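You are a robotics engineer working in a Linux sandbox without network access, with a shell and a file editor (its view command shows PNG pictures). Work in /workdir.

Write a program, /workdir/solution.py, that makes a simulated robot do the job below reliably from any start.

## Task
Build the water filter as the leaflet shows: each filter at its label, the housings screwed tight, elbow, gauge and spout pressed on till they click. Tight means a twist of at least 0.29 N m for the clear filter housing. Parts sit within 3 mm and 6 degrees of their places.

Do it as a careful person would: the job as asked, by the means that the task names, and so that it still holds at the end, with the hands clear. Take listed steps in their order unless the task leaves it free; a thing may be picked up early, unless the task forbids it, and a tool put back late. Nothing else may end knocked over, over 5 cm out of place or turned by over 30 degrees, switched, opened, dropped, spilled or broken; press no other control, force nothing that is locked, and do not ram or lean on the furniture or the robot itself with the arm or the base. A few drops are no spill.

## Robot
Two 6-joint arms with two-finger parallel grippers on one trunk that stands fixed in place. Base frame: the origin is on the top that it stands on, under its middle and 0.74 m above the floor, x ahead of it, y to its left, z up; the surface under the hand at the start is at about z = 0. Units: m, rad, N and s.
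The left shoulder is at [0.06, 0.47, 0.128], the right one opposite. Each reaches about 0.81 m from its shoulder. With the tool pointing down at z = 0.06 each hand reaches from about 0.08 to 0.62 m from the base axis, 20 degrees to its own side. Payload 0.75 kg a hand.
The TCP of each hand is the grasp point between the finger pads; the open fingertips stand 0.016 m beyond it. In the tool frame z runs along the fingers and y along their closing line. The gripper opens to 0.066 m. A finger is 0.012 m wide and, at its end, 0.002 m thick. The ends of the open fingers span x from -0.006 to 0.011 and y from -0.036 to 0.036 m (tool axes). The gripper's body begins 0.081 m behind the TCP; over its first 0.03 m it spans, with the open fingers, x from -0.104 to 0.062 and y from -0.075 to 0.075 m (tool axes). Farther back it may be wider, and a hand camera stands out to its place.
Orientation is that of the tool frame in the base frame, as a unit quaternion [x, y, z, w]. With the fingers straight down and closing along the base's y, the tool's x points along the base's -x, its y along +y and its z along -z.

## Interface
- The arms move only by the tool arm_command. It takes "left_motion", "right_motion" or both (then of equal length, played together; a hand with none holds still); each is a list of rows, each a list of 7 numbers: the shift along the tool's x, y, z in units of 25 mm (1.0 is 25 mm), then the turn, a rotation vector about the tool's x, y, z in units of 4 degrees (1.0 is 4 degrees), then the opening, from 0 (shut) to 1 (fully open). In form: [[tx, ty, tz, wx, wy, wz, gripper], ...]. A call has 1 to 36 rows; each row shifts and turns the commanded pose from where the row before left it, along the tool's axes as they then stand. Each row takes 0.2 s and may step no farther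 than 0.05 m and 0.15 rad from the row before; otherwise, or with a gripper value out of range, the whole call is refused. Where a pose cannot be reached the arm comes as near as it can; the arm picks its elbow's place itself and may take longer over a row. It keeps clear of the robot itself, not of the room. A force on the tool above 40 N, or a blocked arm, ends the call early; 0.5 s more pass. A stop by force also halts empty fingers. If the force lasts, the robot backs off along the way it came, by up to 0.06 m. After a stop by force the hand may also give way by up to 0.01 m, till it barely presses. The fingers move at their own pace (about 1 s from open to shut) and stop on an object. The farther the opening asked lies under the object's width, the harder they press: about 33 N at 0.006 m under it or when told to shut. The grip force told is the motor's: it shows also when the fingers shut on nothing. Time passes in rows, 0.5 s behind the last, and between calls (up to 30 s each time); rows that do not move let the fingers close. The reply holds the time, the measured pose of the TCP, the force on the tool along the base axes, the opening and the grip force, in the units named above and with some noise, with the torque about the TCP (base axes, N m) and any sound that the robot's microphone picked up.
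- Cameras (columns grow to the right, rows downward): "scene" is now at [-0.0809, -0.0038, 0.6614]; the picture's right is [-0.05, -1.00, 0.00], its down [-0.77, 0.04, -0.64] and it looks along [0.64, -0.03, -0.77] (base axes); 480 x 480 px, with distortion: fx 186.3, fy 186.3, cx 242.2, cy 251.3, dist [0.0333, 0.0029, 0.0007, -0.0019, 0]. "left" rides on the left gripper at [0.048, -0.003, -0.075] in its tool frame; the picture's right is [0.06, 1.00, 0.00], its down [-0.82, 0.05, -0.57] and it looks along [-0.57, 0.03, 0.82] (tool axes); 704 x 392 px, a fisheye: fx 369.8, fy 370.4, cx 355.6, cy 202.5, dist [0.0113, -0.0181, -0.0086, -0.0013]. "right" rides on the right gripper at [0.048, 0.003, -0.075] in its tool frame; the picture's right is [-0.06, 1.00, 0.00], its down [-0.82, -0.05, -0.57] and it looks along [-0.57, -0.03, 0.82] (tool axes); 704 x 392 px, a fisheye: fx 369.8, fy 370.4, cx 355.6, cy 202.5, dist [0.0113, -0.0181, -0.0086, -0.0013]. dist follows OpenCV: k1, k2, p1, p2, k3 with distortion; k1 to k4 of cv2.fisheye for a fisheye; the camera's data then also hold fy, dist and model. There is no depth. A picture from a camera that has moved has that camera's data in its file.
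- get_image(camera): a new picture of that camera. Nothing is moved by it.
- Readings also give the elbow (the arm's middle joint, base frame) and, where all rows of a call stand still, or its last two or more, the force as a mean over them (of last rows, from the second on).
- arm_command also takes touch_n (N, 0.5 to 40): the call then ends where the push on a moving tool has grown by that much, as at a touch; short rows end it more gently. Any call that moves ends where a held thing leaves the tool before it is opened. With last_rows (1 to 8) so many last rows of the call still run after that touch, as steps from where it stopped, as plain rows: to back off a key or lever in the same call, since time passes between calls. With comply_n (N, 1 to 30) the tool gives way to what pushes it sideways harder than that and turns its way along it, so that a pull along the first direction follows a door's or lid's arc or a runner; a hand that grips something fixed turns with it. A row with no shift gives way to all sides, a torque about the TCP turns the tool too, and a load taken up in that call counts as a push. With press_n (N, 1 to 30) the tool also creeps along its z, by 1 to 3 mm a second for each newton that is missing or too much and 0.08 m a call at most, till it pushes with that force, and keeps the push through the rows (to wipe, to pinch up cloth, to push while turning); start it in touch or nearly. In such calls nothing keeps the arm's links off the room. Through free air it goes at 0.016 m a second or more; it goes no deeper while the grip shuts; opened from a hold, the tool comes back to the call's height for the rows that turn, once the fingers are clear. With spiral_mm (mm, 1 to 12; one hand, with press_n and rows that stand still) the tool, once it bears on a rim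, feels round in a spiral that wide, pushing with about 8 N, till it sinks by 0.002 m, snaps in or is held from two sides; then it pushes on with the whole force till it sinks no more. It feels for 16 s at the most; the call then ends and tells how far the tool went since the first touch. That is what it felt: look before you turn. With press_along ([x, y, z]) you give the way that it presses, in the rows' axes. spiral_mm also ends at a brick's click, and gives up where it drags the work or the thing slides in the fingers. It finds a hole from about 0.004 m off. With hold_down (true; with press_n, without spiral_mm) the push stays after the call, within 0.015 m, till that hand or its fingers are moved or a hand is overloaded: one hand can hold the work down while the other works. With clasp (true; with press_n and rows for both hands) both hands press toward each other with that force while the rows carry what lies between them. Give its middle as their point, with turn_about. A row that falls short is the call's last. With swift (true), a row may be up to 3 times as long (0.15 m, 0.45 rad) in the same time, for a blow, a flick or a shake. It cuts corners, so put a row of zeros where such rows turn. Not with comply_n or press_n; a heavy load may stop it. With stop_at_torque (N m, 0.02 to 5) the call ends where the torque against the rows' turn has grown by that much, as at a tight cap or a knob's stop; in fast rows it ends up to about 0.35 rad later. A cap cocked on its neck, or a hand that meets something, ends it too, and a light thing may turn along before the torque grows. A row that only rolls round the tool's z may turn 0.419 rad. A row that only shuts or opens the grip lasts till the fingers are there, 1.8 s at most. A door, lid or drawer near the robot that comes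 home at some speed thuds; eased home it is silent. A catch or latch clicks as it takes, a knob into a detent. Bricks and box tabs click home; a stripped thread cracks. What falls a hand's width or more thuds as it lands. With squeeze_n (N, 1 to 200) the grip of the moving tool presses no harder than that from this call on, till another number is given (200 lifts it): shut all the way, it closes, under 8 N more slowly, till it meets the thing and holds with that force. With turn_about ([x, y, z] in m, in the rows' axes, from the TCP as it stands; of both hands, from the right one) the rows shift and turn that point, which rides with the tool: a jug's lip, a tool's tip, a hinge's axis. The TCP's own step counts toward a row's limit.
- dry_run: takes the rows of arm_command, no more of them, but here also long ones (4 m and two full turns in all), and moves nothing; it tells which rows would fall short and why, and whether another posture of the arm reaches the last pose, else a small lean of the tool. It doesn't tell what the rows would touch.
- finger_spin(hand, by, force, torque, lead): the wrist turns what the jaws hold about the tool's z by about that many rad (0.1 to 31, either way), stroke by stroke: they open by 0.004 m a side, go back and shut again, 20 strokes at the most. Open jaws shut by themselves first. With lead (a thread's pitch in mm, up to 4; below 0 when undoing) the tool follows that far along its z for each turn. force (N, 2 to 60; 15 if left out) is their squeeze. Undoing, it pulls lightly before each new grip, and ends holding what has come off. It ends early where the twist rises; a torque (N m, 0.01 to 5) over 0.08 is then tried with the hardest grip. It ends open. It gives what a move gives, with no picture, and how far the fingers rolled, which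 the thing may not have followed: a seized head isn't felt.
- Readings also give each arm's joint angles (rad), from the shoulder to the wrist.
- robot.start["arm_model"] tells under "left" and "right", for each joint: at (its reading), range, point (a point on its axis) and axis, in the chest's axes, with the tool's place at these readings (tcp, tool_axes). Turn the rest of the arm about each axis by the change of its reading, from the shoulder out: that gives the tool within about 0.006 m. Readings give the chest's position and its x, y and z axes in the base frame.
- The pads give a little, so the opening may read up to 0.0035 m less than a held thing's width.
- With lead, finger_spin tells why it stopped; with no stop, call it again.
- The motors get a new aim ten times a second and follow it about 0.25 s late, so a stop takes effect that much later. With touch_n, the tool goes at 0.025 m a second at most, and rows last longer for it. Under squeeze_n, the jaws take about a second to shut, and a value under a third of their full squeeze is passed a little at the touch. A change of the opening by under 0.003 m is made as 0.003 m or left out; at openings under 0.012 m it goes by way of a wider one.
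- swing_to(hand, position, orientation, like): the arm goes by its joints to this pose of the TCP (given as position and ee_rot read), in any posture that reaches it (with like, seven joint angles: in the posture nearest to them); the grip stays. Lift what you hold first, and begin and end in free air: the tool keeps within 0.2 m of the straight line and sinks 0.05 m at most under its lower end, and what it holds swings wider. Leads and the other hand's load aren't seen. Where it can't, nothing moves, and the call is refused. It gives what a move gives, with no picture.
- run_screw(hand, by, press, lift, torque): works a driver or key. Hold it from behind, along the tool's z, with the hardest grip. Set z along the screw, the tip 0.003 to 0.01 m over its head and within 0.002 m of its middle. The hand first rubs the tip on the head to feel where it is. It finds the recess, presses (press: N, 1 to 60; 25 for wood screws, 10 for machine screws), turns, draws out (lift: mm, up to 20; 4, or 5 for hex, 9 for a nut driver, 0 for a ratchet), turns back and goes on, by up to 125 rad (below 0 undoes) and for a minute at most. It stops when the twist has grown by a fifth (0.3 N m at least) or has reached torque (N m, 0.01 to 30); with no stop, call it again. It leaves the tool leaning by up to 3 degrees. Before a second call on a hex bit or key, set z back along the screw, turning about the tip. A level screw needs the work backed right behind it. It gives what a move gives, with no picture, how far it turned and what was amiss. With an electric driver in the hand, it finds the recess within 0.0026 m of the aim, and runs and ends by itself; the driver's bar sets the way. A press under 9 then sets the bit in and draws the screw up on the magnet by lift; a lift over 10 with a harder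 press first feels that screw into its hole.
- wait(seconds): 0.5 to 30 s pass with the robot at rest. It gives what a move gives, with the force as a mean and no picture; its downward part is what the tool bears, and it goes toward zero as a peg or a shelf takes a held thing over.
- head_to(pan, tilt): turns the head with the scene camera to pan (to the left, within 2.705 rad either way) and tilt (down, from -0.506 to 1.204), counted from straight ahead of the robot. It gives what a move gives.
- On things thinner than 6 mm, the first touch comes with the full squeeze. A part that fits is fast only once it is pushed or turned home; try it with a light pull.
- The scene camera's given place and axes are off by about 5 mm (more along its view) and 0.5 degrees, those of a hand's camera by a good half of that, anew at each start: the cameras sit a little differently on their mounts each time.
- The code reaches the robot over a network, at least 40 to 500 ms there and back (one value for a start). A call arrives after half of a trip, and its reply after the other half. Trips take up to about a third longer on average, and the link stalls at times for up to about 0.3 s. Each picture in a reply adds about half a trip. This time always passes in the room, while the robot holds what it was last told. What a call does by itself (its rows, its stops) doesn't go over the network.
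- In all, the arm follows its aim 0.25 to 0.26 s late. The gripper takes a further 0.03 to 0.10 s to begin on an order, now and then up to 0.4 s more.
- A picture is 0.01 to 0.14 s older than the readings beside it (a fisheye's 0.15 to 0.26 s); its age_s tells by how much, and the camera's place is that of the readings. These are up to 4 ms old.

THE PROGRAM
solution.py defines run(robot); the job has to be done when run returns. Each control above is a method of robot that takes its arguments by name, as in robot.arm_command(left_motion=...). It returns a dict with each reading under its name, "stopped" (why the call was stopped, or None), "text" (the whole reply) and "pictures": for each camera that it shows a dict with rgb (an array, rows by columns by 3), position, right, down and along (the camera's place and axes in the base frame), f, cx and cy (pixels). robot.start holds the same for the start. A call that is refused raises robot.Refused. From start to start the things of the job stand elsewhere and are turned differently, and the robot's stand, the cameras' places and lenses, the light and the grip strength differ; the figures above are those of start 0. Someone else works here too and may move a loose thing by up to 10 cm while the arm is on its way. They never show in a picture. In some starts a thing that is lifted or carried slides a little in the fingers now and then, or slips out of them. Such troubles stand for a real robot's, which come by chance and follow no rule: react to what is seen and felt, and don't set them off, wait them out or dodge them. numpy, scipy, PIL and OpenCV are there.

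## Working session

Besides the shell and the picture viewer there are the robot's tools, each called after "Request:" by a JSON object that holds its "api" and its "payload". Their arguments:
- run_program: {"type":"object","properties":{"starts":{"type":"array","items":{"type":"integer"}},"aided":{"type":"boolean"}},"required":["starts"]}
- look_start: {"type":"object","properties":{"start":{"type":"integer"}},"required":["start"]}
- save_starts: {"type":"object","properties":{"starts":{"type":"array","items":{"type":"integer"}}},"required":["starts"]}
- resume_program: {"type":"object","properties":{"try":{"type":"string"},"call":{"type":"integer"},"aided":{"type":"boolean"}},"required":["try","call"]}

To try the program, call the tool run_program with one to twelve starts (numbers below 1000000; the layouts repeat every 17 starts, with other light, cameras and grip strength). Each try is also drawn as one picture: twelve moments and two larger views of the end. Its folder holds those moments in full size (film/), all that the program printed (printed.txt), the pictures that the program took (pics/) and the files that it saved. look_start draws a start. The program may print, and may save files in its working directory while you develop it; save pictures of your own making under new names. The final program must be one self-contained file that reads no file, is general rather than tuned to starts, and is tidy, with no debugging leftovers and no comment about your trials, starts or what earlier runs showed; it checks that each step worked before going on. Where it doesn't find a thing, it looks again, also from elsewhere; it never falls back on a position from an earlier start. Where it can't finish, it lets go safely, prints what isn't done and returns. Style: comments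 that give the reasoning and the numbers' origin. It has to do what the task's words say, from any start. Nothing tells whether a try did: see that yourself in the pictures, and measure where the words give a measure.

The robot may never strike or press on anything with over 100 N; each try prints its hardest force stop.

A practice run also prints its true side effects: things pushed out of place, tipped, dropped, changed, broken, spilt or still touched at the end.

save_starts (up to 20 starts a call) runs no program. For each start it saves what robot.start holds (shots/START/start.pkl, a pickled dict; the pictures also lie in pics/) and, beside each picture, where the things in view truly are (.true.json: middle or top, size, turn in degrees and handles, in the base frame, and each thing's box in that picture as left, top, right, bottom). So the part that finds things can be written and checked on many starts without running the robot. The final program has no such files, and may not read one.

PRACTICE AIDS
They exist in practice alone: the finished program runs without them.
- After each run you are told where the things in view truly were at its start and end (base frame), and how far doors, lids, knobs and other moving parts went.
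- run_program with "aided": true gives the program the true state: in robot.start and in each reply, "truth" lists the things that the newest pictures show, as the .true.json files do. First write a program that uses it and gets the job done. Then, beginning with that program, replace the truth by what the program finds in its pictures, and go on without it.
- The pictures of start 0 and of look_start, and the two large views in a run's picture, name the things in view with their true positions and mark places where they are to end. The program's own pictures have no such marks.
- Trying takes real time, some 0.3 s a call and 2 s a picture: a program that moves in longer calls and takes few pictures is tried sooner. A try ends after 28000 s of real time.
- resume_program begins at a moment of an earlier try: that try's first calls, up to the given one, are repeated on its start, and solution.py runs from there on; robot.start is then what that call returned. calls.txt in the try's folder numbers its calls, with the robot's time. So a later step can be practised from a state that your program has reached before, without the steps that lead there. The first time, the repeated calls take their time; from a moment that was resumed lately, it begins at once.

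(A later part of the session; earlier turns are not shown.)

Request:
{"api": "run_program", "payload": {"starts": [135,110,111,112,113]}}

```text
start 135: the program ran to its end; ended at 1214 s after 745 calls; force stops 0; side effects: none; picture: runs/036_start135/film.png
truly, at the start (base frame, m): filter base middle [0.287, 0.018, 0.034], turned -28.0 degrees; sealing ring middle [0.254, 0.301, 0.014], turned -95.0 degrees; white sediment filter middle [0.339, -0.311, 0.054], turned -7.0 degrees; sealing ring middle [0.343, 0.292, 0.014], turned -95.0 degrees; black carbon filter middle [0.463, -0.277, 0.054], turned -85.0 degrees; sealing ring middle [0.433, 0.284, 0.014], turned -95.0 degrees; orange resin filter middle [0.292, -0.192, 0.05], turned -137.0 degrees; clear filter housing middle [0.263, 0.396, 0.065], turned -95.0 degrees; clear filter housing middle [0.352, 0.388, 0.065], turned -95.0 degrees; clear filter housing middle [0.442, 0.379, 0.065], turned -95.0 degrees; inlet elbow middle [0.286, -0.385, 0.022], turned -85.0 degrees; pressure gauge middle [0.351, -0.38, 0.022], turned -85.0 degrees; swan neck spout middle [0.479, -0.374, 0.098], turned 95.0 degrees; grey tray middle [0.348, 0.34, 0.007], turned -95.0 degrees; grey tray middle [0.377, -0.333, 0.01], turned -85.0 degrees; water filter leaflet middle [0.618, 0.021, 0.133], turned -89.0 degrees
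truly, at the end (base frame, m): filter base middle [0.288, 0.019, 0.034], turned -28.0 degrees; sealing ring middle [0.214, 0.071, 0.036], turned 134.0 degrees; white sediment filter middle [0.213, 0.071, 0.102], turned -50.0 degrees; sealing ring middle [0.372, -0.013, 0.036], turned -149.0 degrees; black carbon filter middle [0.294, 0.029, 0.102], turned -38.0 degrees; sealing ring middle [0.293, 0.03, 0.036], turned -173.0 degrees; orange resin filter middle [0.372, -0.013, 0.102], turned -89.0 degrees; clear filter housing middle [0.293, 0.029, 0.099], turned -143.0 degrees; clear filter housing middle [0.214, 0.071, 0.099], turned -160.0 degrees; clear filter housing middle [0.373, -0.013, 0.099], turned -175.0 degrees; inlet elbow middle [0.144, 0.128, 0.052], turned -28.0 degrees; pressure gauge middle [0.128, 0.08, 0.052], turned -29.0 degrees; swan neck spout middle [0.428, -0.079, 0.129], turned -29.0 degrees; grey tray middle [0.348, 0.34, 0.007], turned -95.0 degrees; grey tray middle [0.377, -0.333, 0.01], turned -85.0 degrees; folded teal t-shirt middle [0.184, 0.771, 0.03], turned -89.0 degrees
The water filter is built.

start 110: the program ran to its end; ended at 924 s after 663 calls; force stops 0; side effects: none; picture: runs/036_start110/film.png
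truly, at the start (base frame, m): filter base middle [0.281, 0.106, 0.034], turned 34.0 degrees; sealing ring middle [0.283, 0.354, 0.014], turned -89.0 degrees; white sediment filter middle [0.368, -0.265, 0.054], turned 88.0 degrees; sealing ring middle [0.373, 0.356, 0.014], turned -89.0 degrees; black carbon filter middle [0.46, -0.241, 0.054], turned -92.0 degrees; sealing ring middle [0.463, 0.357, 0.014], turned -89.0 degrees; orange resin filter middle [0.318, -0.228, 0.054], turned -2.0 degrees; clear filter housing middle [0.281, 0.45, 0.065], turned -89.0 degrees; clear filter housing middle [0.371, 0.452, 0.065], turned -89.0 degrees; clear filter housing middle [0.461, 0.453, 0.065], turned -89.0 degrees; inlet elbow middle [0.272, -0.325, 0.022], turned -92.0 degrees; pressure gauge middle [0.336, -0.329, 0.022], turned -92.0 degrees; swan neck spout middle [0.464, -0.339, 0.098], turned 88.0 degrees; grey tray middle [0.372, 0.404, 0.007], turned -89.0 degrees; grey tray middle [0.368, -0.285, 0.01], turned -92.0 degrees; water filter leaflet middle [0.624, 0.049, 0.133], turned -91.0 degrees
truly, at the end (base frame, m): filter base middle [0.281, 0.106, 0.034], turned 34.0 degrees; sealing ring middle [0.201, 0.065, 0.036], turned -102.0 degrees; white sediment filter middle [0.201, 0.065, 0.102], turned 92.0 degrees; sealing ring middle [0.275, 0.116, 0.036], turned -95.0 degrees; black carbon filter middle [0.275, 0.115, 0.102], turned 152.0 degrees; sealing ring middle [0.349, 0.166, 0.036], turned -99.0 degrees; orange resin filter middle [0.349, 0.167, 0.102], turned -102.0 degrees; clear filter housing middle [0.2, 0.065, 0.099], turned -166.0 degrees; clear filter housing middle [0.349, 0.166, 0.099], turned 180.0 degrees; clear filter housing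 middle [0.275, 0.116, 0.099], turned -90.0 degrees; inlet elbow middle [0.117, 0.031, 0.052], turned 35.0 degrees; pressure gauge middle [0.152, -0.006, 0.052], turned 35.0 degrees; swan neck spout middle [0.433, 0.184, 0.129], turned 34.0 degrees; grey tray middle [0.372, 0.404, 0.007], turned -89.0 degrees; grey tray middle [0.365, -0.286, 0.01], turned -93.0 degrees
The water filter is built.

start 111: the program ran to its end; ended at 1241 s after 690 calls; force stops 0; side effects: none; picture: runs/036_start111/film.png
truly, at the start (base frame, m): filter base middle [0.264, 0.016, 0.034], turned 73.0 degrees; sealing ring middle [0.238, 0.307, 0.014], turned -90.0 degrees; white sediment filter middle [0.3, -0.32, 0.054], turned -152.0 degrees; sealing ring middle [0.328, 0.307, 0.014], turned -90.0 degrees; black carbon filter middle [0.42, -0.275, 0.054], turned -86.0 degrees; sealing ring middle [0.418, 0.307, 0.014], turned -90.0 degrees; orange resin filter middle [0.251, -0.275, 0.054], turned -120.0 degrees; clear filter housing middle [0.238, 0.403, 0.065], turned -90.0 degrees; clear filter housing middle [0.328, 0.403, 0.065], turned -90.0 degrees; clear filter housing middle [0.418, 0.403, 0.065], turned -90.0 degrees; inlet elbow middle [0.242, -0.38, 0.022], turned -86.0 degrees; pressure gauge middle [0.307, -0.376, 0.022], turned -86.0 degrees; swan neck spout middle [0.434, -0.372, 0.098], turned 94.0 degrees; grey tray middle [0.333, -0.329, 0.01], turned -86.0 degrees; water filter leaflet middle [0.582, 0.047, 0.133], turned -91.0 degrees; grey tray middle [0.328, 0.355, 0.007], turned -90.0 degrees
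truly, at the end (base frame, m): filter base middle [0.264, 0.016, 0.034], turned 73.0 degrees; sealing ring middle [0.253, 0.018, 0.036], turned 124.0 degrees; white sediment filter middle [0.226, -0.068, 0.102], turned -94.0 degrees; sealing ring middle [0.227, -0.067, 0.036], turned 122.0 degrees; black carbon filter middle [0.252, 0.019, 0.102], turned -86.0 degrees; sealing ring middle [0.279, 0.106, 0.036], turned 147.0 degrees; orange resin filter middle [0.278, 0.105, 0.102], turned 28.0 degrees; clear filter housing middle [0.278, 0.105, 0.099], turned 127.0 degrees; clear filter housing middle [0.227, -0.067, 0.099], turned -112.0 degrees; clear filter housing middle [0.252, 0.019, 0.099], turned -157.0 degrees; inlet elbow middle [0.184, -0.146, 0.052], turned 73.0 degrees; pressure gauge middle [0.234, -0.153, 0.052], turned 73.0 degrees; swan neck spout middle [0.332, 0.173, 0.129], turned 74.0 degrees; grey tray middle [0.328, 0.355, 0.007], turned -90.0 degrees; grey tray middle [0.333, -0.33, 0.01], turned -86.0 degrees; folded teal t-shirt middle [0.134, 0.771, 0.03], turned -89.0 degrees
The water filter is built.

start 112: the program ran to its end; ended at 1044 s after 714 calls; force stops 0; side effects: none; picture: runs/036_start112/film.png
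truly, at the start (base frame, m): filter base middle [0.324, 0.012, 0.034], turned 133.0 degrees; sealing ring middle [0.282, 0.306, 0.014], turned -91.0 degrees; white sediment filter middle [0.33, -0.303, 0.054], turned 3.0 degrees; sealing ring middle [0.372, 0.305, 0.014], turned -91.0 degrees; black carbon filter middle [0.453, -0.273, 0.054], turned -92.0 degrees; sealing ring middle [0.462, 0.303, 0.014], turned -91.0 degrees; orange resin filter middle [0.276, -0.236, 0.054], turned -168.0 degrees; clear filter housing middle [0.283, 0.402, 0.065], turned -91.0 degrees; clear filter housing middle [0.373, 0.4, 0.065], turned -91.0 degrees; clear filter housing middle [0.463, 0.399, 0.065], turned -91.0 degrees; inlet elbow middle [0.264, -0.357, 0.022], turned -92.0 degrees; pressure gauge middle [0.329, -0.361, 0.022], turned -92.0 degrees; swan neck spout middle [0.456, -0.371, 0.098], turned 88.0 degrees; grey tray middle [0.361, -0.317, 0.01], turned -92.0 degrees; water filter leaflet middle [0.623, 0.015, 0.133], turned -90.0 degrees; grey tray middle [0.373, 0.353, 0.007], turned -91.0 degrees
truly, at the end (base frame, m): filter base middle [0.324, 0.013, 0.034], turned 133.0 degrees; sealing ring middle [0.315, 0.004, 0.036], turned -58.0 degrees; white sediment filter middle [0.377, -0.061, 0.102], turned 76.0 degrees; sealing ring middle [0.377, -0.062, 0.036], turned 71.0 degrees; black carbon filter middle [0.316, 0.005, 0.102], turned -5.0 degrees; sealing ring middle [0.255, 0.07, 0.036], turned -164.0 degrees; orange resin filter middle [0.254, 0.069, 0.102], turned 85.0 degrees; clear filter housing middle [0.254, 0.07, 0.099], turned 126.0 degrees; clear filter housing middle [0.377, -0.061, 0.099], turned -84.0 degrees; clear filter housing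 middle [0.315, 0.005, 0.099], turned -159.0 degrees; inlet elbow middle [0.424, -0.137, 0.052], turned 134.0 degrees; pressure gauge middle [0.455, -0.097, 0.052], turned 133.0 degrees; swan neck spout middle [0.223, 0.15, 0.129], turned 132.0 degrees; grey tray middle [0.373, 0.353, 0.007], turned -91.0 degrees; grey tray middle [0.361, -0.317, 0.01], turned -92.0 degrees; folded teal t-shirt middle [0.184, 0.771, 0.03], turned -89.0 degrees
The water filter is built.

start 113: the program ran to its end; ended at 921 s after 660 calls; force stops 0; side effects: none; picture: runs/036_start113/film.png
truly, at the start (base frame, m): filter base middle [0.272, 0.016, 0.034], turned -61.0 degrees; sealing ring middle [0.288, 0.307, 0.014], turned -90.0 degrees; white sediment filter middle [0.367, -0.265, 0.054], turned -90.0 degrees; sealing ring middle [0.378, 0.307, 0.014], turned -90.0 degrees; black carbon filter middle [0.457, -0.266, 0.054], turned -90.0 degrees; sealing ring middle [0.468, 0.307, 0.014], turned -90.0 degrees; orange resin filter middle [0.277, -0.265, 0.054], turned -90.0 degrees; clear filter housing middle [0.288, 0.403, 0.065], turned -90.0 degrees; clear filter housing middle [0.378, 0.403, 0.065], turned -90.0 degrees; clear filter housing middle [0.468, 0.403, 0.065], turned -90.0 degrees; inlet elbow middle [0.272, -0.357, 0.022], turned -90.0 degrees; pressure gauge middle [0.337, -0.358, 0.022], turned -90.0 degrees; swan neck spout middle [0.464, -0.364, 0.098], turned 90.0 degrees; grey tray middle [0.378, 0.355, 0.007], turned -90.0 degrees; grey tray middle [0.367, -0.313, 0.01], turned -90.0 degrees; water filter leaflet middle [0.623, 0.015, 0.133], turned -90.0 degrees
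truly, at the end (base frame, m): filter base middle [0.272, 0.017, 0.034], turned -61.0 degrees; sealing ring middle [0.326, -0.056, 0.036], turned 13.0 degrees; white sediment filter middle [0.24, 0.102, 0.102], turned 39.0 degrees; sealing ring middle [0.239, 0.102, 0.036], turned 135.0 degrees; black carbon filter middle [0.282, 0.023, 0.102], turned -47.0 degrees; sealing ring middle [0.282, 0.023, 0.036], turned 150.0 degrees; orange resin filter middle [0.325, -0.056, 0.102], turned -106.0 degrees; clear filter housing middle [0.282, 0.022, 0.099], turned -142.0 degrees; clear filter housing middle [0.239, 0.101, 0.099], turned -128.0 degrees; clear filter housing middle [0.326, -0.056, 0.099], turned 141.0 degrees; inlet elbow middle [0.212, 0.187, 0.052], turned -61.0 degrees; pressure gauge middle [0.172, 0.156, 0.052], turned -61.0 degrees; swan neck spout middle [0.336, -0.142, 0.129], turned -62.0 degrees; grey tray middle [0.379, 0.358, 0.007], turned -91.0 degrees; grey tray middle [0.366, -0.314, 0.01], turned -91.0 degrees; folded teal t-shirt middle [0.183, 0.771, 0.03], turned -89.0 degrees
The water filter is built.
```

```bash
cd /workdir && cmp solution.py dev/final_v3.py && echo same; wc solution.py
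```

```text
same
  2072  13813 108878 solution.py
```

Request:
{"api": "run_program", "payload": {"starts": [114,115,116,121,119]}}

```text
start 114: the program ran to its end; ended at 1149 s after 773 calls; force stops 0; side effects: none; picture: runs/037_start114/film.png
truly, at the start (base frame, m): filter base middle [0.288, 0.008, 0.034], turned 157.0 degrees; sealing ring middle [0.245, 0.257, 0.014], turned -101.0 degrees; white sediment filter middle [0.396, -0.34, 0.054], turned 142.0 degrees; sealing ring middle [0.333, 0.24, 0.014], turned -101.0 degrees; black carbon filter middle [0.472, -0.326, 0.054], turned -91.0 degrees; sealing ring middle [0.422, 0.224, 0.014], turned -101.0 degrees; orange resin filter middle [0.319, -0.319, 0.054], turned -27.0 degrees; clear filter housing middle [0.263, 0.352, 0.065], turned -101.0 degrees; clear filter housing middle [0.351, 0.335, 0.065], turned -101.0 degrees; clear filter housing middle [0.44, 0.318, 0.065], turned -101.0 degrees; inlet elbow middle [0.285, -0.415, 0.022], turned -91.0 degrees; pressure gauge middle [0.35, -0.417, 0.022], turned -91.0 degrees; swan neck spout middle [0.477, -0.424, 0.098], turned 89.0 degrees; grey tray middle [0.342, 0.288, 0.007], turned -101.0 degrees; grey tray middle [0.381, -0.372, 0.01], turned -91.0 degrees; water filter leaflet middle [0.626, -0.011, 0.133], turned -89.0 degrees
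truly, at the end (base frame, m): filter base middle [0.287, 0.008, 0.034], turned 157.0 degrees; sealing ring middle [0.283, -0.003, 0.036], turned -105.0 degrees; white sediment filter middle [0.365, -0.038, 0.102], turned 30.0 degrees; sealing ring middle [0.365, -0.037, 0.036], turned 133.0 degrees; black carbon filter middle [0.282, -0.002, 0.102], turned -23.0 degrees; sealing ring middle [0.199, 0.033, 0.036], turned -137.0 degrees; orange resin filter middle [0.199, 0.032, 0.102], turned -50.0 degrees; clear filter housing middle [0.365, -0.038, 0.099], turned -98.0 degrees; clear filter housing middle [0.282, -0.003, 0.099], turned -159.0 degrees; clear filter housing middle [0.199, 0.032, 0.099], turned 127.0 degrees; inlet elbow middle [0.439, -0.088, 0.052], turned 158.0 degrees; pressure gauge middle [0.451, -0.039, 0.052], turned 160.0 degrees; swan neck spout middle [0.138, 0.093, 0.129], turned 157.0 degrees; grey tray middle [0.381, -0.373, 0.01], turned -91.0 degrees; grey tray middle [0.344, 0.286, 0.007], turned -101.0 degrees; folded teal t-shirt middle [0.184, 0.721, 0.03], turned -89.0 degrees
The water filter is built.

start 115: the program ran to its end; ended at 1156 s after 739 calls; force stops 0; side effects: none; picture: runs/037_start115/film.png
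truly, at the start (base frame, m): filter base middle [0.344, 0.023, 0.034], turned -90.0 degrees; sealing ring middle [0.238, 0.305, 0.014], turned -87.0 degrees; white sediment filter middle [0.351, -0.282, 0.054], turned -62.0 degrees; sealing ring middle [0.328, 0.31, 0.014], turned -87.0 degrees; black carbon filter middle [0.409, -0.285, 0.054], turned -96.0 degrees; sealing ring middle [0.418, 0.314, 0.014], turned -87.0 degrees; orange resin filter middle [0.23, -0.267, 0.054], turned -96.0 degrees; clear filter housing middle [0.234, 0.401, 0.065], turned -87.0 degrees; clear filter housing middle [0.324, 0.406, 0.065], turned -87.0 degrees; clear filter housing middle [0.414, 0.41, 0.065], turned -87.0 degrees; inlet elbow middle [0.215, -0.358, 0.022], turned -96.0 degrees; pressure gauge middle [0.28, -0.366, 0.022], turned -96.0 degrees; swan neck spout middle [0.406, -0.384, 0.098], turned 84.0 degrees; grey tray middle [0.314, -0.324, 0.01], turned -96.0 degrees; water filter leaflet middle [0.583, 0.009, 0.133], turned -90.0 degrees; grey tray middle [0.326, 0.358, 0.007], turned -87.0 degrees
truly, at the end (base frame, m): filter base middle [0.343, 0.022, 0.034], turned -90.0 degrees; sealing ring middle [0.355, 0.113, 0.036], turned -120.0 degrees; white sediment filter middle [0.355, 0.112, 0.102], turned 178.0 degrees; sealing ring middle [0.355, 0.022, 0.036], turned -73.0 degrees; black carbon filter middle [0.355, 0.023, 0.102], turned -35.0 degrees; sealing ring middle [0.354, -0.067, 0.036], turned 172.0 degrees; orange resin filter middle [0.355, -0.068, 0.102], turned -81.0 degrees; clear filter housing middle [0.355, -0.068, 0.099], turned 57.0 degrees; clear filter housing middle [0.355, 0.112, 0.099], turned 178.0 degrees; clear filter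 housing middle [0.355, 0.022, 0.099], turned -153.0 degrees; inlet elbow middle [0.373, 0.2, 0.052], turned -91.0 degrees; pressure gauge middle [0.323, 0.192, 0.052], turned -89.0 degrees; swan neck spout middle [0.323, -0.147, 0.129], turned -91.0 degrees; grey tray middle [0.328, 0.361, 0.007], turned -86.0 degrees; grey tray middle [0.313, -0.324, 0.01], turned -96.0 degrees; folded teal t-shirt middle [0.134, 0.771, 0.03], turned -89.0 degrees
The water filter is built.

start 116: the program ran to its end; ended at 1043 s after 779 calls; force stops 0; side effects: none; picture: runs/037_start116/film.png
truly, at the start (base frame, m): filter base middle [0.349, 0.025, 0.034], turned -92.0 degrees; sealing ring middle [0.288, 0.307, 0.014], turned -90.0 degrees; white sediment filter middle [0.379, -0.301, 0.054], turned -90.0 degrees; sealing ring middle [0.378, 0.307, 0.014], turned -90.0 degrees; black carbon filter middle [0.447, -0.276, 0.054], turned -86.0 degrees; sealing ring middle [0.468, 0.307, 0.014], turned -90.0 degrees; orange resin filter middle [0.274, -0.271, 0.054], turned 148.0 degrees; clear filter housing middle [0.288, 0.403, 0.065], turned -90.0 degrees; clear filter housing middle [0.378, 0.403, 0.065], turned -90.0 degrees; clear filter housing middle [0.468, 0.403, 0.065], turned -90.0 degrees; inlet elbow middle [0.269, -0.382, 0.022], turned -86.0 degrees; pressure gauge middle [0.334, -0.378, 0.022], turned -86.0 degrees; swan neck spout middle [0.461, -0.373, 0.098], turned 94.0 degrees; grey tray middle [0.361, -0.331, 0.01], turned -86.0 degrees; water filter leaflet middle [0.603, 0.012, 0.133], turned -89.0 degrees; grey tray middle [0.378, 0.355, 0.007], turned -90.0 degrees
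truly, at the end (base frame, m): filter base middle [0.349, 0.026, 0.034], turned -92.0 degrees; sealing ring middle [0.365, 0.116, 0.036], turned -34.0 degrees; white sediment filter middle [0.364, 0.115, 0.102], turned 42.0 degrees; sealing ring middle [0.361, 0.026, 0.036], turned -155.0 degrees; black carbon filter middle [0.361, 0.026, 0.102], turned -74.0 degrees; sealing ring middle [0.357, -0.065, 0.036], turned -32.0 degrees; orange resin filter middle [0.358, -0.064, 0.102], turned 160.0 degrees; clear filter housing middle [0.358, -0.065, 0.099], turned 66.0 degrees; clear filter housing middle [0.364, 0.115, 0.099], turned -114.0 degrees; clear filter housing middle [0.361, 0.025, 0.099], turned -173.0 degrees; inlet elbow middle [0.385, 0.202, 0.052], turned -91.0 degrees; pressure gauge middle [0.335, 0.196, 0.052], turned -92.0 degrees; swan neck spout middle [0.323, -0.144, 0.129], turned -92.0 degrees; grey tray middle [0.377, 0.355, 0.007], turned -90.0 degrees; grey tray middle [0.359, -0.331, 0.01], turned -86.0 degrees; folded teal t-shirt middle [0.183, 0.771, 0.03], turned -89.0 degrees
The water filter is built.

start 121: the program ran to its end; ended at 1215 s after 810 calls; force stops 3, the hardest at 57 N; side effects: none; picture: runs/037_start121/film.png
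truly, at the start (base frame, m): filter base middle [0.295, -0.054, 0.034], turned -13.0 degrees; sealing ring middle [0.254, 0.307, 0.014], turned -94.0 degrees; white sediment filter middle [0.363, -0.263, 0.054], turned 51.0 degrees; sealing ring middle [0.344, 0.3, 0.014], turned -94.0 degrees; black carbon filter middle [0.475, -0.281, 0.054], turned -89.0 degrees; sealing ring middle [0.433, 0.293, 0.014], turned -94.0 degrees; orange resin filter middle [0.283, -0.265, 0.054], turned 48.0 degrees; clear filter housing middle [0.261, 0.403, 0.065], turned -94.0 degrees; clear filter housing middle [0.351, 0.396, 0.065], turned -94.0 degrees; clear filter housing middle [0.441, 0.389, 0.065], turned -94.0 degrees; inlet elbow middle [0.291, -0.375, 0.022], turned -89.0 degrees; pressure gauge middle [0.356, -0.376, 0.022], turned -89.0 degrees; swan neck spout middle [0.483, -0.379, 0.098], turned 91.0 degrees; grey tray middle [0.385, -0.33, 0.01], turned -89.0 degrees; grey tray middle [0.347, 0.348, 0.007], turned -94.0 degrees; water filter leaflet middle [0.624, 0.016, 0.133], turned -90.0 degrees
truly, at the end (base frame, m): filter base middle [0.295, -0.054, 0.034], turned -13.0 degrees; sealing ring middle [0.21, -0.022, 0.036], turned 135.0 degrees; white sediment filter middle [0.21, -0.023, 0.102], turned 53.0 degrees; sealing ring middle [0.298, -0.042, 0.036], turned -162.0 degrees; black carbon filter middle [0.297, -0.043, 0.102], turned -101.0 degrees; sealing ring middle [0.386, -0.062, 0.036], turned 133.0 degrees; orange resin filter middle [0.386, -0.062, 0.102], turned -9.0 degrees; clear filter housing middle [0.21, -0.023, 0.099], turned -158.0 degrees; clear filter housing middle [0.298, -0.043, 0.099], turned 157.0 degrees; clear filter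 housing middle [0.385, -0.062, 0.099], turned 51.0 degrees; inlet elbow middle [0.128, 0.013, 0.052], turned -12.0 degrees; pressure gauge middle [0.125, -0.037, 0.052], turned -13.0 degrees; swan neck spout middle [0.457, -0.111, 0.129], turned -11.0 degrees; grey tray middle [0.349, 0.347, 0.007], turned -94.0 degrees; grey tray middle [0.382, -0.331, 0.01], turned -90.0 degrees; folded teal t-shirt middle [0.183, 0.771, 0.03], turned -89.0 degrees
spout: the right arm stopped in row 21 (right hand): the force on the tool passed its limit at 53 N (the readings are from after the stop); the commanded pose is now the measured one
spout: the right arm stopped in row 4 (right hand): the force on the tool passed its limit at 54 N (the readings are from after the stop); the commanded pose is now the measured one
spout: the right arm stopped in row 6 (right hand): the force on the tool passed its limit at 57 N (the readings are from after the stop); the commanded pose is now the measured one
spout: the spout is turned otherwise than it seemed
The water filter is built.

start 119: the program ran to its end; ended at 1166 s after 744 calls; force stops 0; side effects: none; picture: runs/037_start119/film.png
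truly, at the start (base frame, m): filter base middle [0.282, -0.078, 0.034], turned -145.0 degrees; sealing ring middle [0.284, 0.254, 0.014], turned -90.0 degrees; white sediment filter middle [0.384, -0.339, 0.054], turned -82.0 degrees; sealing ring middle [0.374, 0.254, 0.014], turned -90.0 degrees; black carbon filter middle [0.473, -0.326, 0.054], turned -82.0 degrees; sealing ring middle [0.464, 0.253, 0.014], turned -90.0 degrees; orange resin filter middle [0.309, -0.343, 0.054], turned -122.0 degrees; clear filter housing middle [0.285, 0.35, 0.065], turned -90.0 degrees; clear filter housing middle [0.375, 0.35, 0.065], turned -90.0 degrees; clear filter housing middle [0.465, 0.349, 0.065], turned -90.0 degrees; inlet elbow middle [0.303, -0.444, 0.022], turned -82.0 degrees; pressure gauge middle [0.368, -0.435, 0.022], turned -82.0 degrees; swan neck spout middle [0.494, -0.422, 0.098], turned 98.0 degrees; grey tray middle [0.375, 0.302, 0.007], turned -90.0 degrees; water filter leaflet middle [0.623, -0.035, 0.133], turned -90.0 degrees; grey tray middle [0.391, -0.387, 0.01], turned -82.0 degrees
truly, at the end (base frame, m): filter base middle [0.282, -0.077, 0.034], turned -145.0 degrees; sealing ring middle [0.215, -0.139, 0.036], turned 165.0 degrees; white sediment filter middle [0.362, -0.036, 0.102], turned 179.0 degrees; sealing ring middle [0.362, -0.036, 0.036], turned 34.0 degrees; black carbon filter middle [0.289, -0.087, 0.102], turned -16.0 degrees; sealing ring middle [0.288, -0.087, 0.036], turned 142.0 degrees; orange resin filter middle [0.214, -0.139, 0.102], turned -102.0 degrees; clear filter housing middle [0.288, -0.087, 0.099], turned 13.0 degrees; clear filter housing middle [0.362, -0.036, 0.099], turned -76.0 degrees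; clear filter housing middle [0.215, -0.139, 0.099], turned 74.0 degrees; inlet elbow middle [0.445, 0.0, 0.052], turned -143.0 degrees; pressure gauge middle [0.41, 0.036, 0.052], turned -144.0 degrees; swan neck spout middle [0.13, -0.158, 0.129], turned -145.0 degrees; grey tray middle [0.39, -0.387, 0.01], turned -82.0 degrees; grey tray middle [0.377, 0.302, 0.007], turned -90.0 degrees; folded teal t-shirt middle [0.184, 0.721, 0.03], turned -89.0 degrees
The water filter is built.
```

```bash
cd /workdir; cat runs/037_start121/printed.txt; grep -n -i "stop\|limit" runs/037_start121/calls.txt | tail -30 | cut -c1-260; tail -5 runs/037_start121/calls.txt | cut -c1-200; ls runs/037_start121 runs/037_start121/film
```

```text
spout: the right arm stopped in row 21 (right hand): the force on the tool passed its limit at 53 N (the readings are from after the stop); the commanded pose is now the measured one
spout: the right arm stopped in row 4 (right hand): the force on the tool passed its limit at 54 N (the readings are from after the stop); the commanded pose is now the measured one
spout: the right arm stopped in row 6 (right hand): the force on the tool passed its limit at 57 N (the readings are from after the stop); the commanded pose is now the measured one
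spout: the spout is turned otherwise than it seemed
The water filter is built.
806 1201.4 s get_image
807 1206.2 s arm_command
808 1206.4 s get_image
809 1211.6 s arm_command
810 1215.3 s arm_command
runs/037_start121:
calls.txt
film
film.png
pics
printed.txt
solution.py

runs/037_start121/film:
00_0s.png
01_39s.png
02_85s.png
03_148s.png
04_208s.png
05_287s.png
06_397s.png
07_557s.png
08_725s.png
09_897s.png
10_1050s.png
11_1215s.png
```

View /workdir/runs/037_start121/film.png

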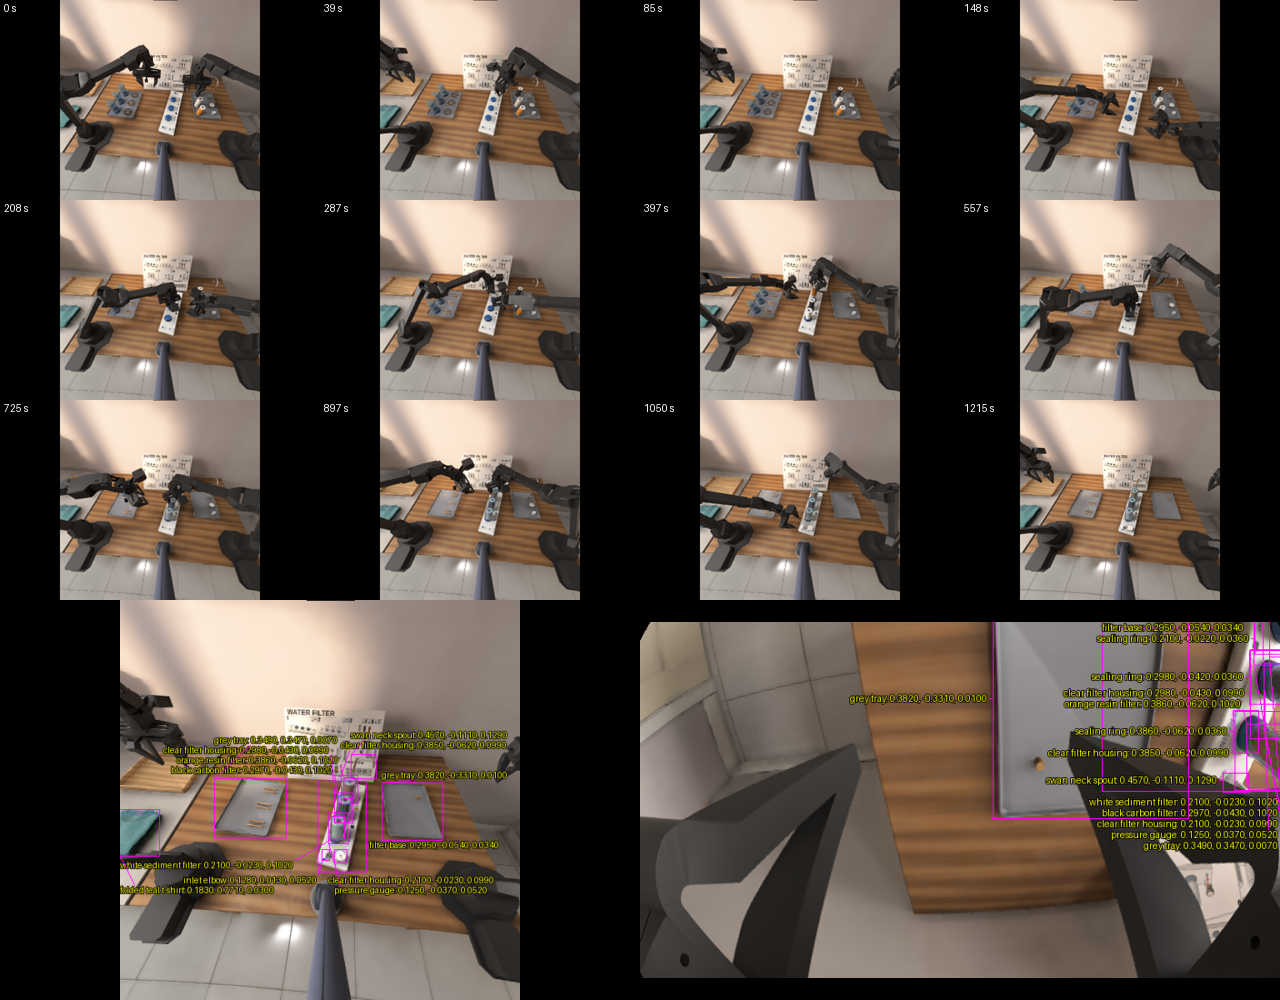

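```bash
cd /workdir; sed -n '715,810p' runs/037_start121/calls.txt | cut -c1-160 | paste - - - ; ls runs/037_start121/pics | grep png | tail -40 | tr '\n' ' '; echo; grep -n "turned otherwise" solution.py; cat dev/sheet2.py; cat /tmp/x2.py
```

```text
715 1067.5 s arm_command	716 1067.7 s get_image	717 1071.5 s arm_command
718 1071.7 s get_image	719 1073.3 s arm_command	720 1074.4 s arm_command
721 1076.1 s arm_command	722 1077.4 s arm_command	723 1078.7 s arm_command
724 1080.2 s arm_command	725 1083.4 s arm_command	726 1087.0 s arm_command
727 1087.2 s get_image	728 1087.5 s get_image	729 1090.3 s arm_command
730 1090.5 s get_image	731 1093.7 s arm_command	732 1094.6 s arm_command
733 1095.5 s arm_command	734 1096.4 s arm_command	735 1096.6 s get_image
736 1096.9 s get_image	737 1099.7 s arm_command	738 1099.8 s get_image
739 1102.1 s arm_command	740 1103.3 s arm_command	741 1104.5 s arm_command
742 1105.4 s arm_command	743 1105.6 s get_image	744 1105.8 s get_image
745 1108.6 s arm_command	746 1108.8 s get_image	747 1111.0 s arm_command
748 1112.9 s arm_command	749 1114.4 s arm_command	750 1114.5 s get_image
751 1114.8 s get_image	752 1118.4 s arm_command	753 1118.6 s get_image
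754 1123.3 s arm_command	755 1127.7 s arm_command	756 1127.9 s get_image
757 1128.2 s get_image	758 1130.9 s arm_command	759 1131.1 s get_image
760 1133.7 s arm_command	761 1135.0 s arm_command	762 1136.7 s arm_command
763 1137.6 s arm_command	764 1138.9 s arm_command	765 1141.2 s arm_command
766 1144.1 s arm_command	767 1144.3 s get_image	768 1144.6 s get_image
769 1149.6 s arm_command	770 1149.8 s get_image	771 1151.6 s arm_command
772 1153.5 s arm_command	773 1154.8 s arm_command	774 1155.0 s get_image
775 1155.2 s get_image	776 1158.5 s arm_command	777 1158.7 s get_image
778 1163.5 s arm_command	779 1166.7 s arm_command	780 1166.9 s get_image
781 1167.2 s get_image	782 1170.7 s arm_command	783 1170.9 s get_image
784 1173.8 s arm_command	785 1174.9 s arm_command	786 1176.6 s arm_command
787 1177.5 s arm_command	788 1178.4 s arm_command	789 1179.7 s arm_command
790 1181.2 s arm_command	791 1182.7 s arm_command	792 1182.9 s get_image
793 1183.2 s get_image	794 1187.7 s arm_command	795 1187.9 s get_image
796 1190.3 s arm_command	797 1191.6 s arm_command	798 1192.9 s arm_command
799 1194.3 s arm_command	800 1195.6 s arm_command	801 1196.7 s arm_command
802 1197.8 s arm_command	803 1199.7 s arm_command	804 1201.0 s arm_command
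805 1201.2 s get_image	806 1201.4 s get_image	807 1206.2 s arm_command
808 1206.4 s get_image	809 1211.6 s arm_command	810 1215.3 s arm_command
736_right.png 737_left.png 746_right.png 747_left.png 754_right.png 755_left.png 762_right.png 763_left.png 771_right.png 773_right.png 782_right.png 783_left.png 785_left.png 790_right.png 791_left.png 793_left.png 799_right.png 800_left.png 802_left.png 806_right.png 807_left.png 809_left.png 812_right.png 813_left.png 815_left.png 823_right.png 824_left.png 826_left.png 830_right.png 831_left.png 833_left.png 837_left.png 838_right.png 840_right.png 849_left.png 850_right.png 852_right.png 862_left.png 863_right.png 865_right.png 
1712:                raise Trouble(f"the {thing.name} is turned otherwise than it seemed")
import sys,glob,cv2,numpy as np
run=sys.argv[1];ims=[];d=f'runs/{run}'
F=sorted((f for f in glob.glob(d+'/pics/*.png') if not f.split('/')[-1].startswith('000')),key=lambda f:int(f.split('/')[-1].split('_')[0]))
P=[int(l.split()[0]) for l in open(d+'/calls.txt') if 'get_image' in l]
for n in sys.argv[3:]:
    f=F[P.index(int(n))];im=cv2.imread(f);im=cv2.resize(im,(704,392));cv2.putText(im,n+' '+f.split('/')[-1],(5,20),0,0.7,(0,255,255),2);ims.append(im)
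while len(ims)%2: ims.append(0*ims[0])
cv2.imwrite(sys.argv[2],np.vstack([np.hstack(ims[i:i+2]) for i in range(0,len(ims),2)]))
import sys,pickle;sys.path.insert(0,'/tmp')
from x1 import *
np.set_printoptions(precision=2)
run=sys.argv[1]
C=pickle.load(open('/workdir/runs/031_start62/calls.pkl','rb'))
class R: start=dict(C[0][2])
A={s:Arm(Link(R),s) for s in('left','right')}
print(A['left'].upper,A['left'].fore,A['left'].hand,A['left'].crook,A['right'].ends.tolist())
for s in A:
    p=json.load(open(f'/workdir/runs/{run}/pics/000_{s}.json'))
P=[int(l.split()[0]) for l in open(f'/workdir/runs/{run}/calls.txt') if 'get_image' in l]
for n in P:
    if not int(sys.argv[2])<=n<=int(sys.argv[3]): continue
    p=pic(run,n);a=A[p['side']]
    tool=camera_pose(p)@inverse(a.mount);q=a.unchain(tool);print(n,p['side'],(tool[:3,3]/MM).round(),'z',tool[:3,2],'q',q,'bend %.2f'%(q[2]-a.crook))
```

```bash
cd /workdir; grep -n "spout" solution.py | cut -c1-150
```

```text
1:"""Builds the water filter as its leaflet shows: rings, filters, housings, elbow, gauge, spout.
529:    """The spout's shiny stem is full of edges, which a neck laid over it would take for its own."""
984:TALLEST = 200                                          # mm: the spout in its tray
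1176:        self.fittings = [Thing("elbow", ELBOW), Thing("gauge", GAUGE), Thing("spout", SPOUT)]
1495:    def neck_shows(self, spout, views):
1496:        """Only its neck tells the spout's turn and height. Of its 54 samples, 32 or more lie on edges
1500:            edges = visible_edges(spout, view, self.things)
1503:                *_, offset, found = find_edges(edges, spout.pose, view, 3)
1651:        from high up, and the spout's neck must not lie in line with its stem. Gives whether it could."""
1664:        for the spout, of which the hand beside it sees little, it always does."""
1736:        """While the spout leans, it jams on its peg or nipple. Much more than its play is a misreading."""
```

```bash
cd /workdir; sed -n '1640,1800p' solution.py; python3 dev/sheet2.py 037_start121 /tmp/a.png 716 718 727 728 730 735 736 738 743 744; export OMP_NUM_THREADS=1; python3 /tmp/x2.py 037_start121 690 770
```

```text
            costs[..., 1:][np.abs(np.diff(q, axis=2)).max(-1) > 0.7] = np.inf     # a joint's end
            ways.append(np.maximum.accumulate(costs, 2) + (kind.awkward + 2 * kind.tilted)[:, None, None]
                        + (0.5 if kind.round else 3) * strokes)
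        arm, grip, side, made = cheapest(ways, f"turn the {thing.name}")
        stroke = angle if made == steps else np.copysign(made * AZIMUTH_STEP, angle)
        return self.arms[arm], (grip, kind.sides[side]), stroke

    # ---- taking hold and letting go

    def watch(self, arm, thing, pose, coming, elsewhere=False):
        """Have a hand look from the side at where a part comes on the base; a housing comes there
        from high up, and the spout's neck must not lie in line with its stem. Gives whether it could."""
        heights = [SOCKET + 4] + {HOUSING: [195], SPOUT: [PLATE + 6]}.get(thing.kind, [])
        marks = np.r_[pose[:2, 3], 0] + lattice([-15, 15], [-15, 15], heights) * MM
        azimuths = np.arange(0, 360, 5)
        if thing.kind is SPOUT:
            marks = np.vstack([marks, apply(pose, np.array(NECK[::8]) * MM)])
            azimuths = azimuths[np.abs(np.cos(azimuths * DEG - yaw_of(pose))) > 0.5]
        return self.face(arm, marks, {HOUSING: 0.25, SPOUT: 0.27}.get(thing.kind, 0.19), 32, azimuths,
                         subject=thing, coming=coming, elsewhere=elsewhere)

    def examine(self, thing, arm, loose, or_at=()):
        """Inspect a part that is close before a hand. Over the base the other hand's camera helps.
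        It adds a view from elsewhere if the part isn't made out, or seems to have moved far;
        for the spout, of which the hand beside it sees little, it always does."""
        other, first, views = self.other(arm), thing.pose, [self.look(arm)]
        helped = self.over_base(thing) and not other.held
        if helped and other.sees(thing, thing.place):
            views.append(self.look(other))
        if thing in self.mounted and not (arm.held or self.link.clicked):
            or_at = self.rests(thing)
        for again in range(3 if helped else 1):
            if (helped and (again or thing.kind is SPOUT)
                    and self.watch(other, thing, first, [arm.q, arm.joints_near(arm.tool @ BACK)], True)):
                views = [views[0], *views[1:][-1:], self.look(other)]
            found = self.inspect(thing, views, loose, or_at)
            if found and (again or not (helped and arm.held) or norm(thing.place - first[:3, 3]) < 9 * MM):
                if arm.held:
                    arm.hold = inverse(arm.tool) @ thing.pose
                return
            thing.pose = first
        self.astray.add(thing)
        raise Trouble(f"the {thing.name} isn't where it should be")

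    def arrive(self, arm, thing, tools, pose=None):
        """Go to the first of the poses that the hand is to take. The other hand keeps clear of
        them all; given the part's pose on the base, it watches there."""
        postures, other = arm.joints_near(np.array(tools)), self.other(arm)
        if pose is not None:
            self.watch(other, thing, pose, postures)
        if other.held is not thing:
            self.make_room(arm, postures)
        self.go(arm, postures[0])
        screens = [solid for housing in self.housings if housing is not thing for solid in housing.solids()]
        if pose is not None and not other.sees(thing, pose[:3, 3], screens):
            self.watch(other, thing, pose, postures)

    def come_to(self, arm, thing, tools):
        """Stop short of the first of these poses, and look at the part."""
        mounted = thing in self.mounted
        self.arrive(arm, thing, [*tools @ BACK, *tools], thing.pose if mounted else None)
        self.examine(thing, arm, LET_GO if mounted else spread(3, 2, thing.kind.lean, 4))

    def grasp(self, arm, thing, grip, stroke=0.0):
        """Take hold of a part, with room to turn it by stroke."""
        kind, planned, (index, side) = thing.kind, thing.pose, grip
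        on_part = AROUND[side] @ kind.grips[index]
        turns = turn("z", np.linspace(0, stroke, int(np.ceil(abs(stroke) / 0.6)) + 1))
        self.come_to(arm, thing, planned @ turns @ on_part)
        surprise = yaw_of(inverse(planned) @ thing.pose)
        if abs(surprise) > 25 * DEG:                   # the hand has room only on the side that was planned
            if kind in (ELBOW, SPOUT):
                raise Trouble(f"the {thing.name} is turned otherwise than it seemed")
            thing.pose = thing.pose @ turn("z", -surprise)
        tool = thing.pose @ on_part
        if kind.gaps[index] < OPEN:
            arm.jaws(kind.gaps[index])
        if kind is HOUSING:                            # the fingers pass its top by 6 mm a side
            arm.creep(tool @ BACK, across=2 * MM, height=5 * MM)
        arm.line(shift(z=2 * MM) @ tool @ shift(z=-28 * MM))
        arm.line(shift(z=2 * MM) @ tool, 7 * MM)
        if arm.creep(tool) > (6 if kind is RING else 3) * MM:     # by a ring, a finger may meet a rail
            raise Trouble(f"the fingers met something on their way to the {thing.name}")
        gap = arm.jaws(0, squeeze_n=200)
        if not kind.fills(gap, grip):
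            raise Trouble(f"the fingers didn't close on the {thing.name}")
        giver, thing.misses = self.holder(thing), []
        arm.held, arm.hold, arm.grip = thing, inverse(arm.tool) @ thing.pose, grip
        if giver:
            self.release(giver)
        elif thing not in self.mounted:
            thing.stood = thing.pose
        self.straighten(arm)

    @staticmethod
    def straighten(arm):
        """While the spout leans, it jams on its peg or nipple. Much more than its play is a misreading."""
        thing = arm.held
        if thing.kind is SPOUT and 2 * DEG < lean_of(thing.pose) < 1.5 * DROOP:
            arm.line(upright(thing.pose) @ inverse(arm.hold), 2 * MM)

    @staticmethod
    def release(arm):
        """Open only as far as there is room, and draw back to where the camera sees the part."""
        if arm.held:
            gap, arm.held = arm.held.kind.gaps[arm.grip[0]], None
            arm.jaws(gap)
        arm.line(arm.tool @ BACK, 10 * MM)
        arm.jaws(OPEN)

    # ---- carrying

    def inspect_load(self, arm, loose=IN_HAND):
        """A load may have swung between the pads, slid down if there is enough of it, or been gripped
        too deep. Gives by how many steps it seems turned, where that is too much for the hand to undo."""
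        thing, pads, hold = arm.held, arm.tool @ shift(*PAD), arm.hold
        swung = pads @ turn("y", span_of(30, 10) * DEG) @ inverse(pads) @ thing.pose
        slides = shift(z=-np.arange(-6 * MM * (thing.kind is ELBOW), min(SLIDE, thing.kind.height) + MM, 6 * MM))
        self.examine(thing, arm, loose, slides[:, None] @ swung)
        steps = round(yaw_of(inverse(hold) @ arm.hold) / AZIMUTH_STEP)
        return steps if abs(steps) > 1 else 0

    def set_down(self, arm, pose):
        """The hand's own picture tells its load's height to a centimetre only, so it feels for the ground."""
        thing = arm.held
        self.arrive(arm, thing, [shift(z=LIFT) @ pose @ inverse(arm.hold), pose @ inverse(arm.hold)])
        pose = pose @ AROUND[self.inspect_load(arm)]
        arm.line(shift(z=12 * MM) @ pose @ inverse(arm.hold), 4 * MM)
        arm.creep(shift(z=-16 * MM) @ pose @ inverse(arm.hold), across=12 * MM, step=3 * MM)
        self.release(arm)

    def pick_up(self, thing, seat, rise):
        """Get a part into a hand that can put it on its seat, coming from rise above it.
        Gives the arm, and by how many steps the part will be turned there."""
        for _ in range(5):
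            arm, grip, relay, steps = self.plan_carry(thing, seat, rise)
            holder = self.holder(thing)
            if arm is not holder:
                self.grasp(arm, thing, grip)
            if not holder:
                arm.line(shift(z=LIFT) @ arm.tool, 7 * MM)
            if relay is None:
                return arm, steps
            if thing.kind is not SPOUT:
                self.set_down(arm, relay @ AROUND[steps])
            elif arm is holder:                        # only now is the hand's own room planned for
                self.arrive(arm, thing, [relay @ AROUND[steps] @ inverse(arm.hold)])
        raise Trouble(f"the {thing.name} didn't get within reach of its place")

    def deliver(self, thing, stations, depth):
        """Take a part to its spot on the base and let it down to depth. It is lined up by sight at
        each of the stations, heights just over where it has to fit (all in mm). Gives the arm."""
        def seat(height, steps=0):
            return self.seat(thing.home[0], height) @ AROUND[steps % 24]

        def tool(height):
            return seat(height, steps) @ inverse(arm.hold)

        def sink(height, edge):
            short = arm.creep(tool(height), arm.hold[:3, 3], 3 * MM, step=5 * MM) / MM
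            return short < max((edge - height) / 2, 3)
0.30585717254954153 0.2999642312009883 0.19972325853540443 0.19600452845965222 [[-2.99433, 2.99433], [-1.75514, 1.16173], [0.09491, 3.04669], [-2.99433, 2.99433], [-1.7726, 2.13911], [-2.99433, 2.99433]]
692 right [128. -43.  84.] z [-0.   -0.02 -1.  ] q [ 1.41  0.34  1.6  -0.    1.22 -2.64] bend 1.40
693 left [151.  56. 116.] z [-0.15 -0.75 -0.64] q [-1.14 -0.02  2.25 -1.3   0.48  1.63] bend 2.06
700 right [130. -42.  68.] z [-0.01 -0.02 -1.  ] q [ 1.41  0.37  1.61  0.    1.19 -2.65] bend 1.42
701 left [151.  56. 116.] z [-0.15 -0.75 -0.64] q [-1.14 -0.02  2.25 -1.3   0.48  1.63] bend 2.06
708 right [130. -41. 112.] z [-0.02 -0.03 -1.  ] q [ 1.4   0.32  1.52  0.01  1.33 -2.65] bend 1.33
709 left [151.  57. 115.] z [-0.15 -0.75 -0.64] q [-1.14 -0.02  2.26 -1.3   0.48  1.63] bend 2.06
716 right [ 442. -427.  171.] z [ 0.16  0.77 -0.62] q [-0.31  0.12  1.88  0.92  1.38 -1.94] bend 1.69
718 right [ 482. -403.  108.] z [-0.62  0.51 -0.6 ] q [-0.06  0.79  1.02  0.57  2.08 -2.34] bend 0.82
727 right [461. -87. 143.] z [ 0.14  0.79 -0.59] q [ 0.54  0.37  1.64  1.09  0.75 -1.6 ] bend 1.44
728 left [412.  49. 227.] z [ 0.24 -0.54 -0.81] q [-0.8   0.27  1.35 -0.25  0.94  0.32] bend 1.15
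730 left [514.  83. 214.] z [-0.16 -0.77 -0.62] q [-0.45  0.7   0.8  -0.87  1.42  1.35] bend 0.60
735 right [460. -83. 116.] z [ 0.14  0.8  -0.58] q [ 0.55  0.41  1.67  1.19  0.72 -1.73] bend 1.48
736 left [514.  83. 214.] z [-0.16 -0.77 -0.62] q [-0.45  0.71  0.8  -0.88  1.42  1.35] bend 0.60
738 left [410.  46. 228.] z [ 0.23 -0.54 -0.81] q [-0.8   0.27  1.33 -0.26  0.95  0.32] bend 1.14
743 right [460. -84. 100.] z [ 0.14  0.8  -0.58] q [ 0.55  0.44  1.69  1.25  0.7  -1.81] bend 1.50
744 left [410.  47. 228.] z [ 0.23 -0.54 -0.81] q [-0.8   0.27  1.34 -0.26  0.95  0.32] bend 1.14
746 left [514.  84. 199.] z [-0.16 -0.77 -0.62] q [-0.44  0.7   0.87 -0.89  1.38  1.4 ] bend 0.67
750 right [ 451. -132.  123.] z [ 0.14  0.79 -0.59] q [ 0.46  0.31  1.8   1.18  0.78 -1.78] bend 1.60
751 left [514.  84. 199.] z [-0.16 -0.77 -0.62] q [-0.45  0.7   0.86 -0.89  1.39  1.4 ] bend 0.67
753 left [392.  -3. 240.] z [ 0.23 -0.28 -0.93] q [-0.97  0.59  0.7   0.03  1.47 -0.25] bend 0.51
756 right [ 435. -118.  202.] z [ 0.63  0.45 -0.64] q [ 0.81  0.06  1.83 -0.38  0.41  0.49] bend 1.64
757 left [516.  83. 196.] z [-0.16 -0.77 -0.62] q [-0.45  0.72  0.84 -0.89  1.39  1.39] bend 0.65
759 left [415.  45. 220.] z [ 0.24 -0.54 -0.81] q [-0.8   0.29  1.35 -0.25  0.92  0.33] bend 1.15
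767 right [462. -82. 180.] z [ 0.73 -0.4  -0.55] q [ 1.07  0.68  1.01 -0.99  1.51  1.59] bend 0.81
768 left [415.  46. 221.] z [ 0.25 -0.54 -0.8 ] q [-0.8   0.28  1.35 -0.25  0.92  0.33] bend 1.15
770 left [502.  70. 191.] z [-0.17 -0.77 -0.62] q [-0.48  0.68  0.91 -0.89  1.35  1.39] bend 0.72
```

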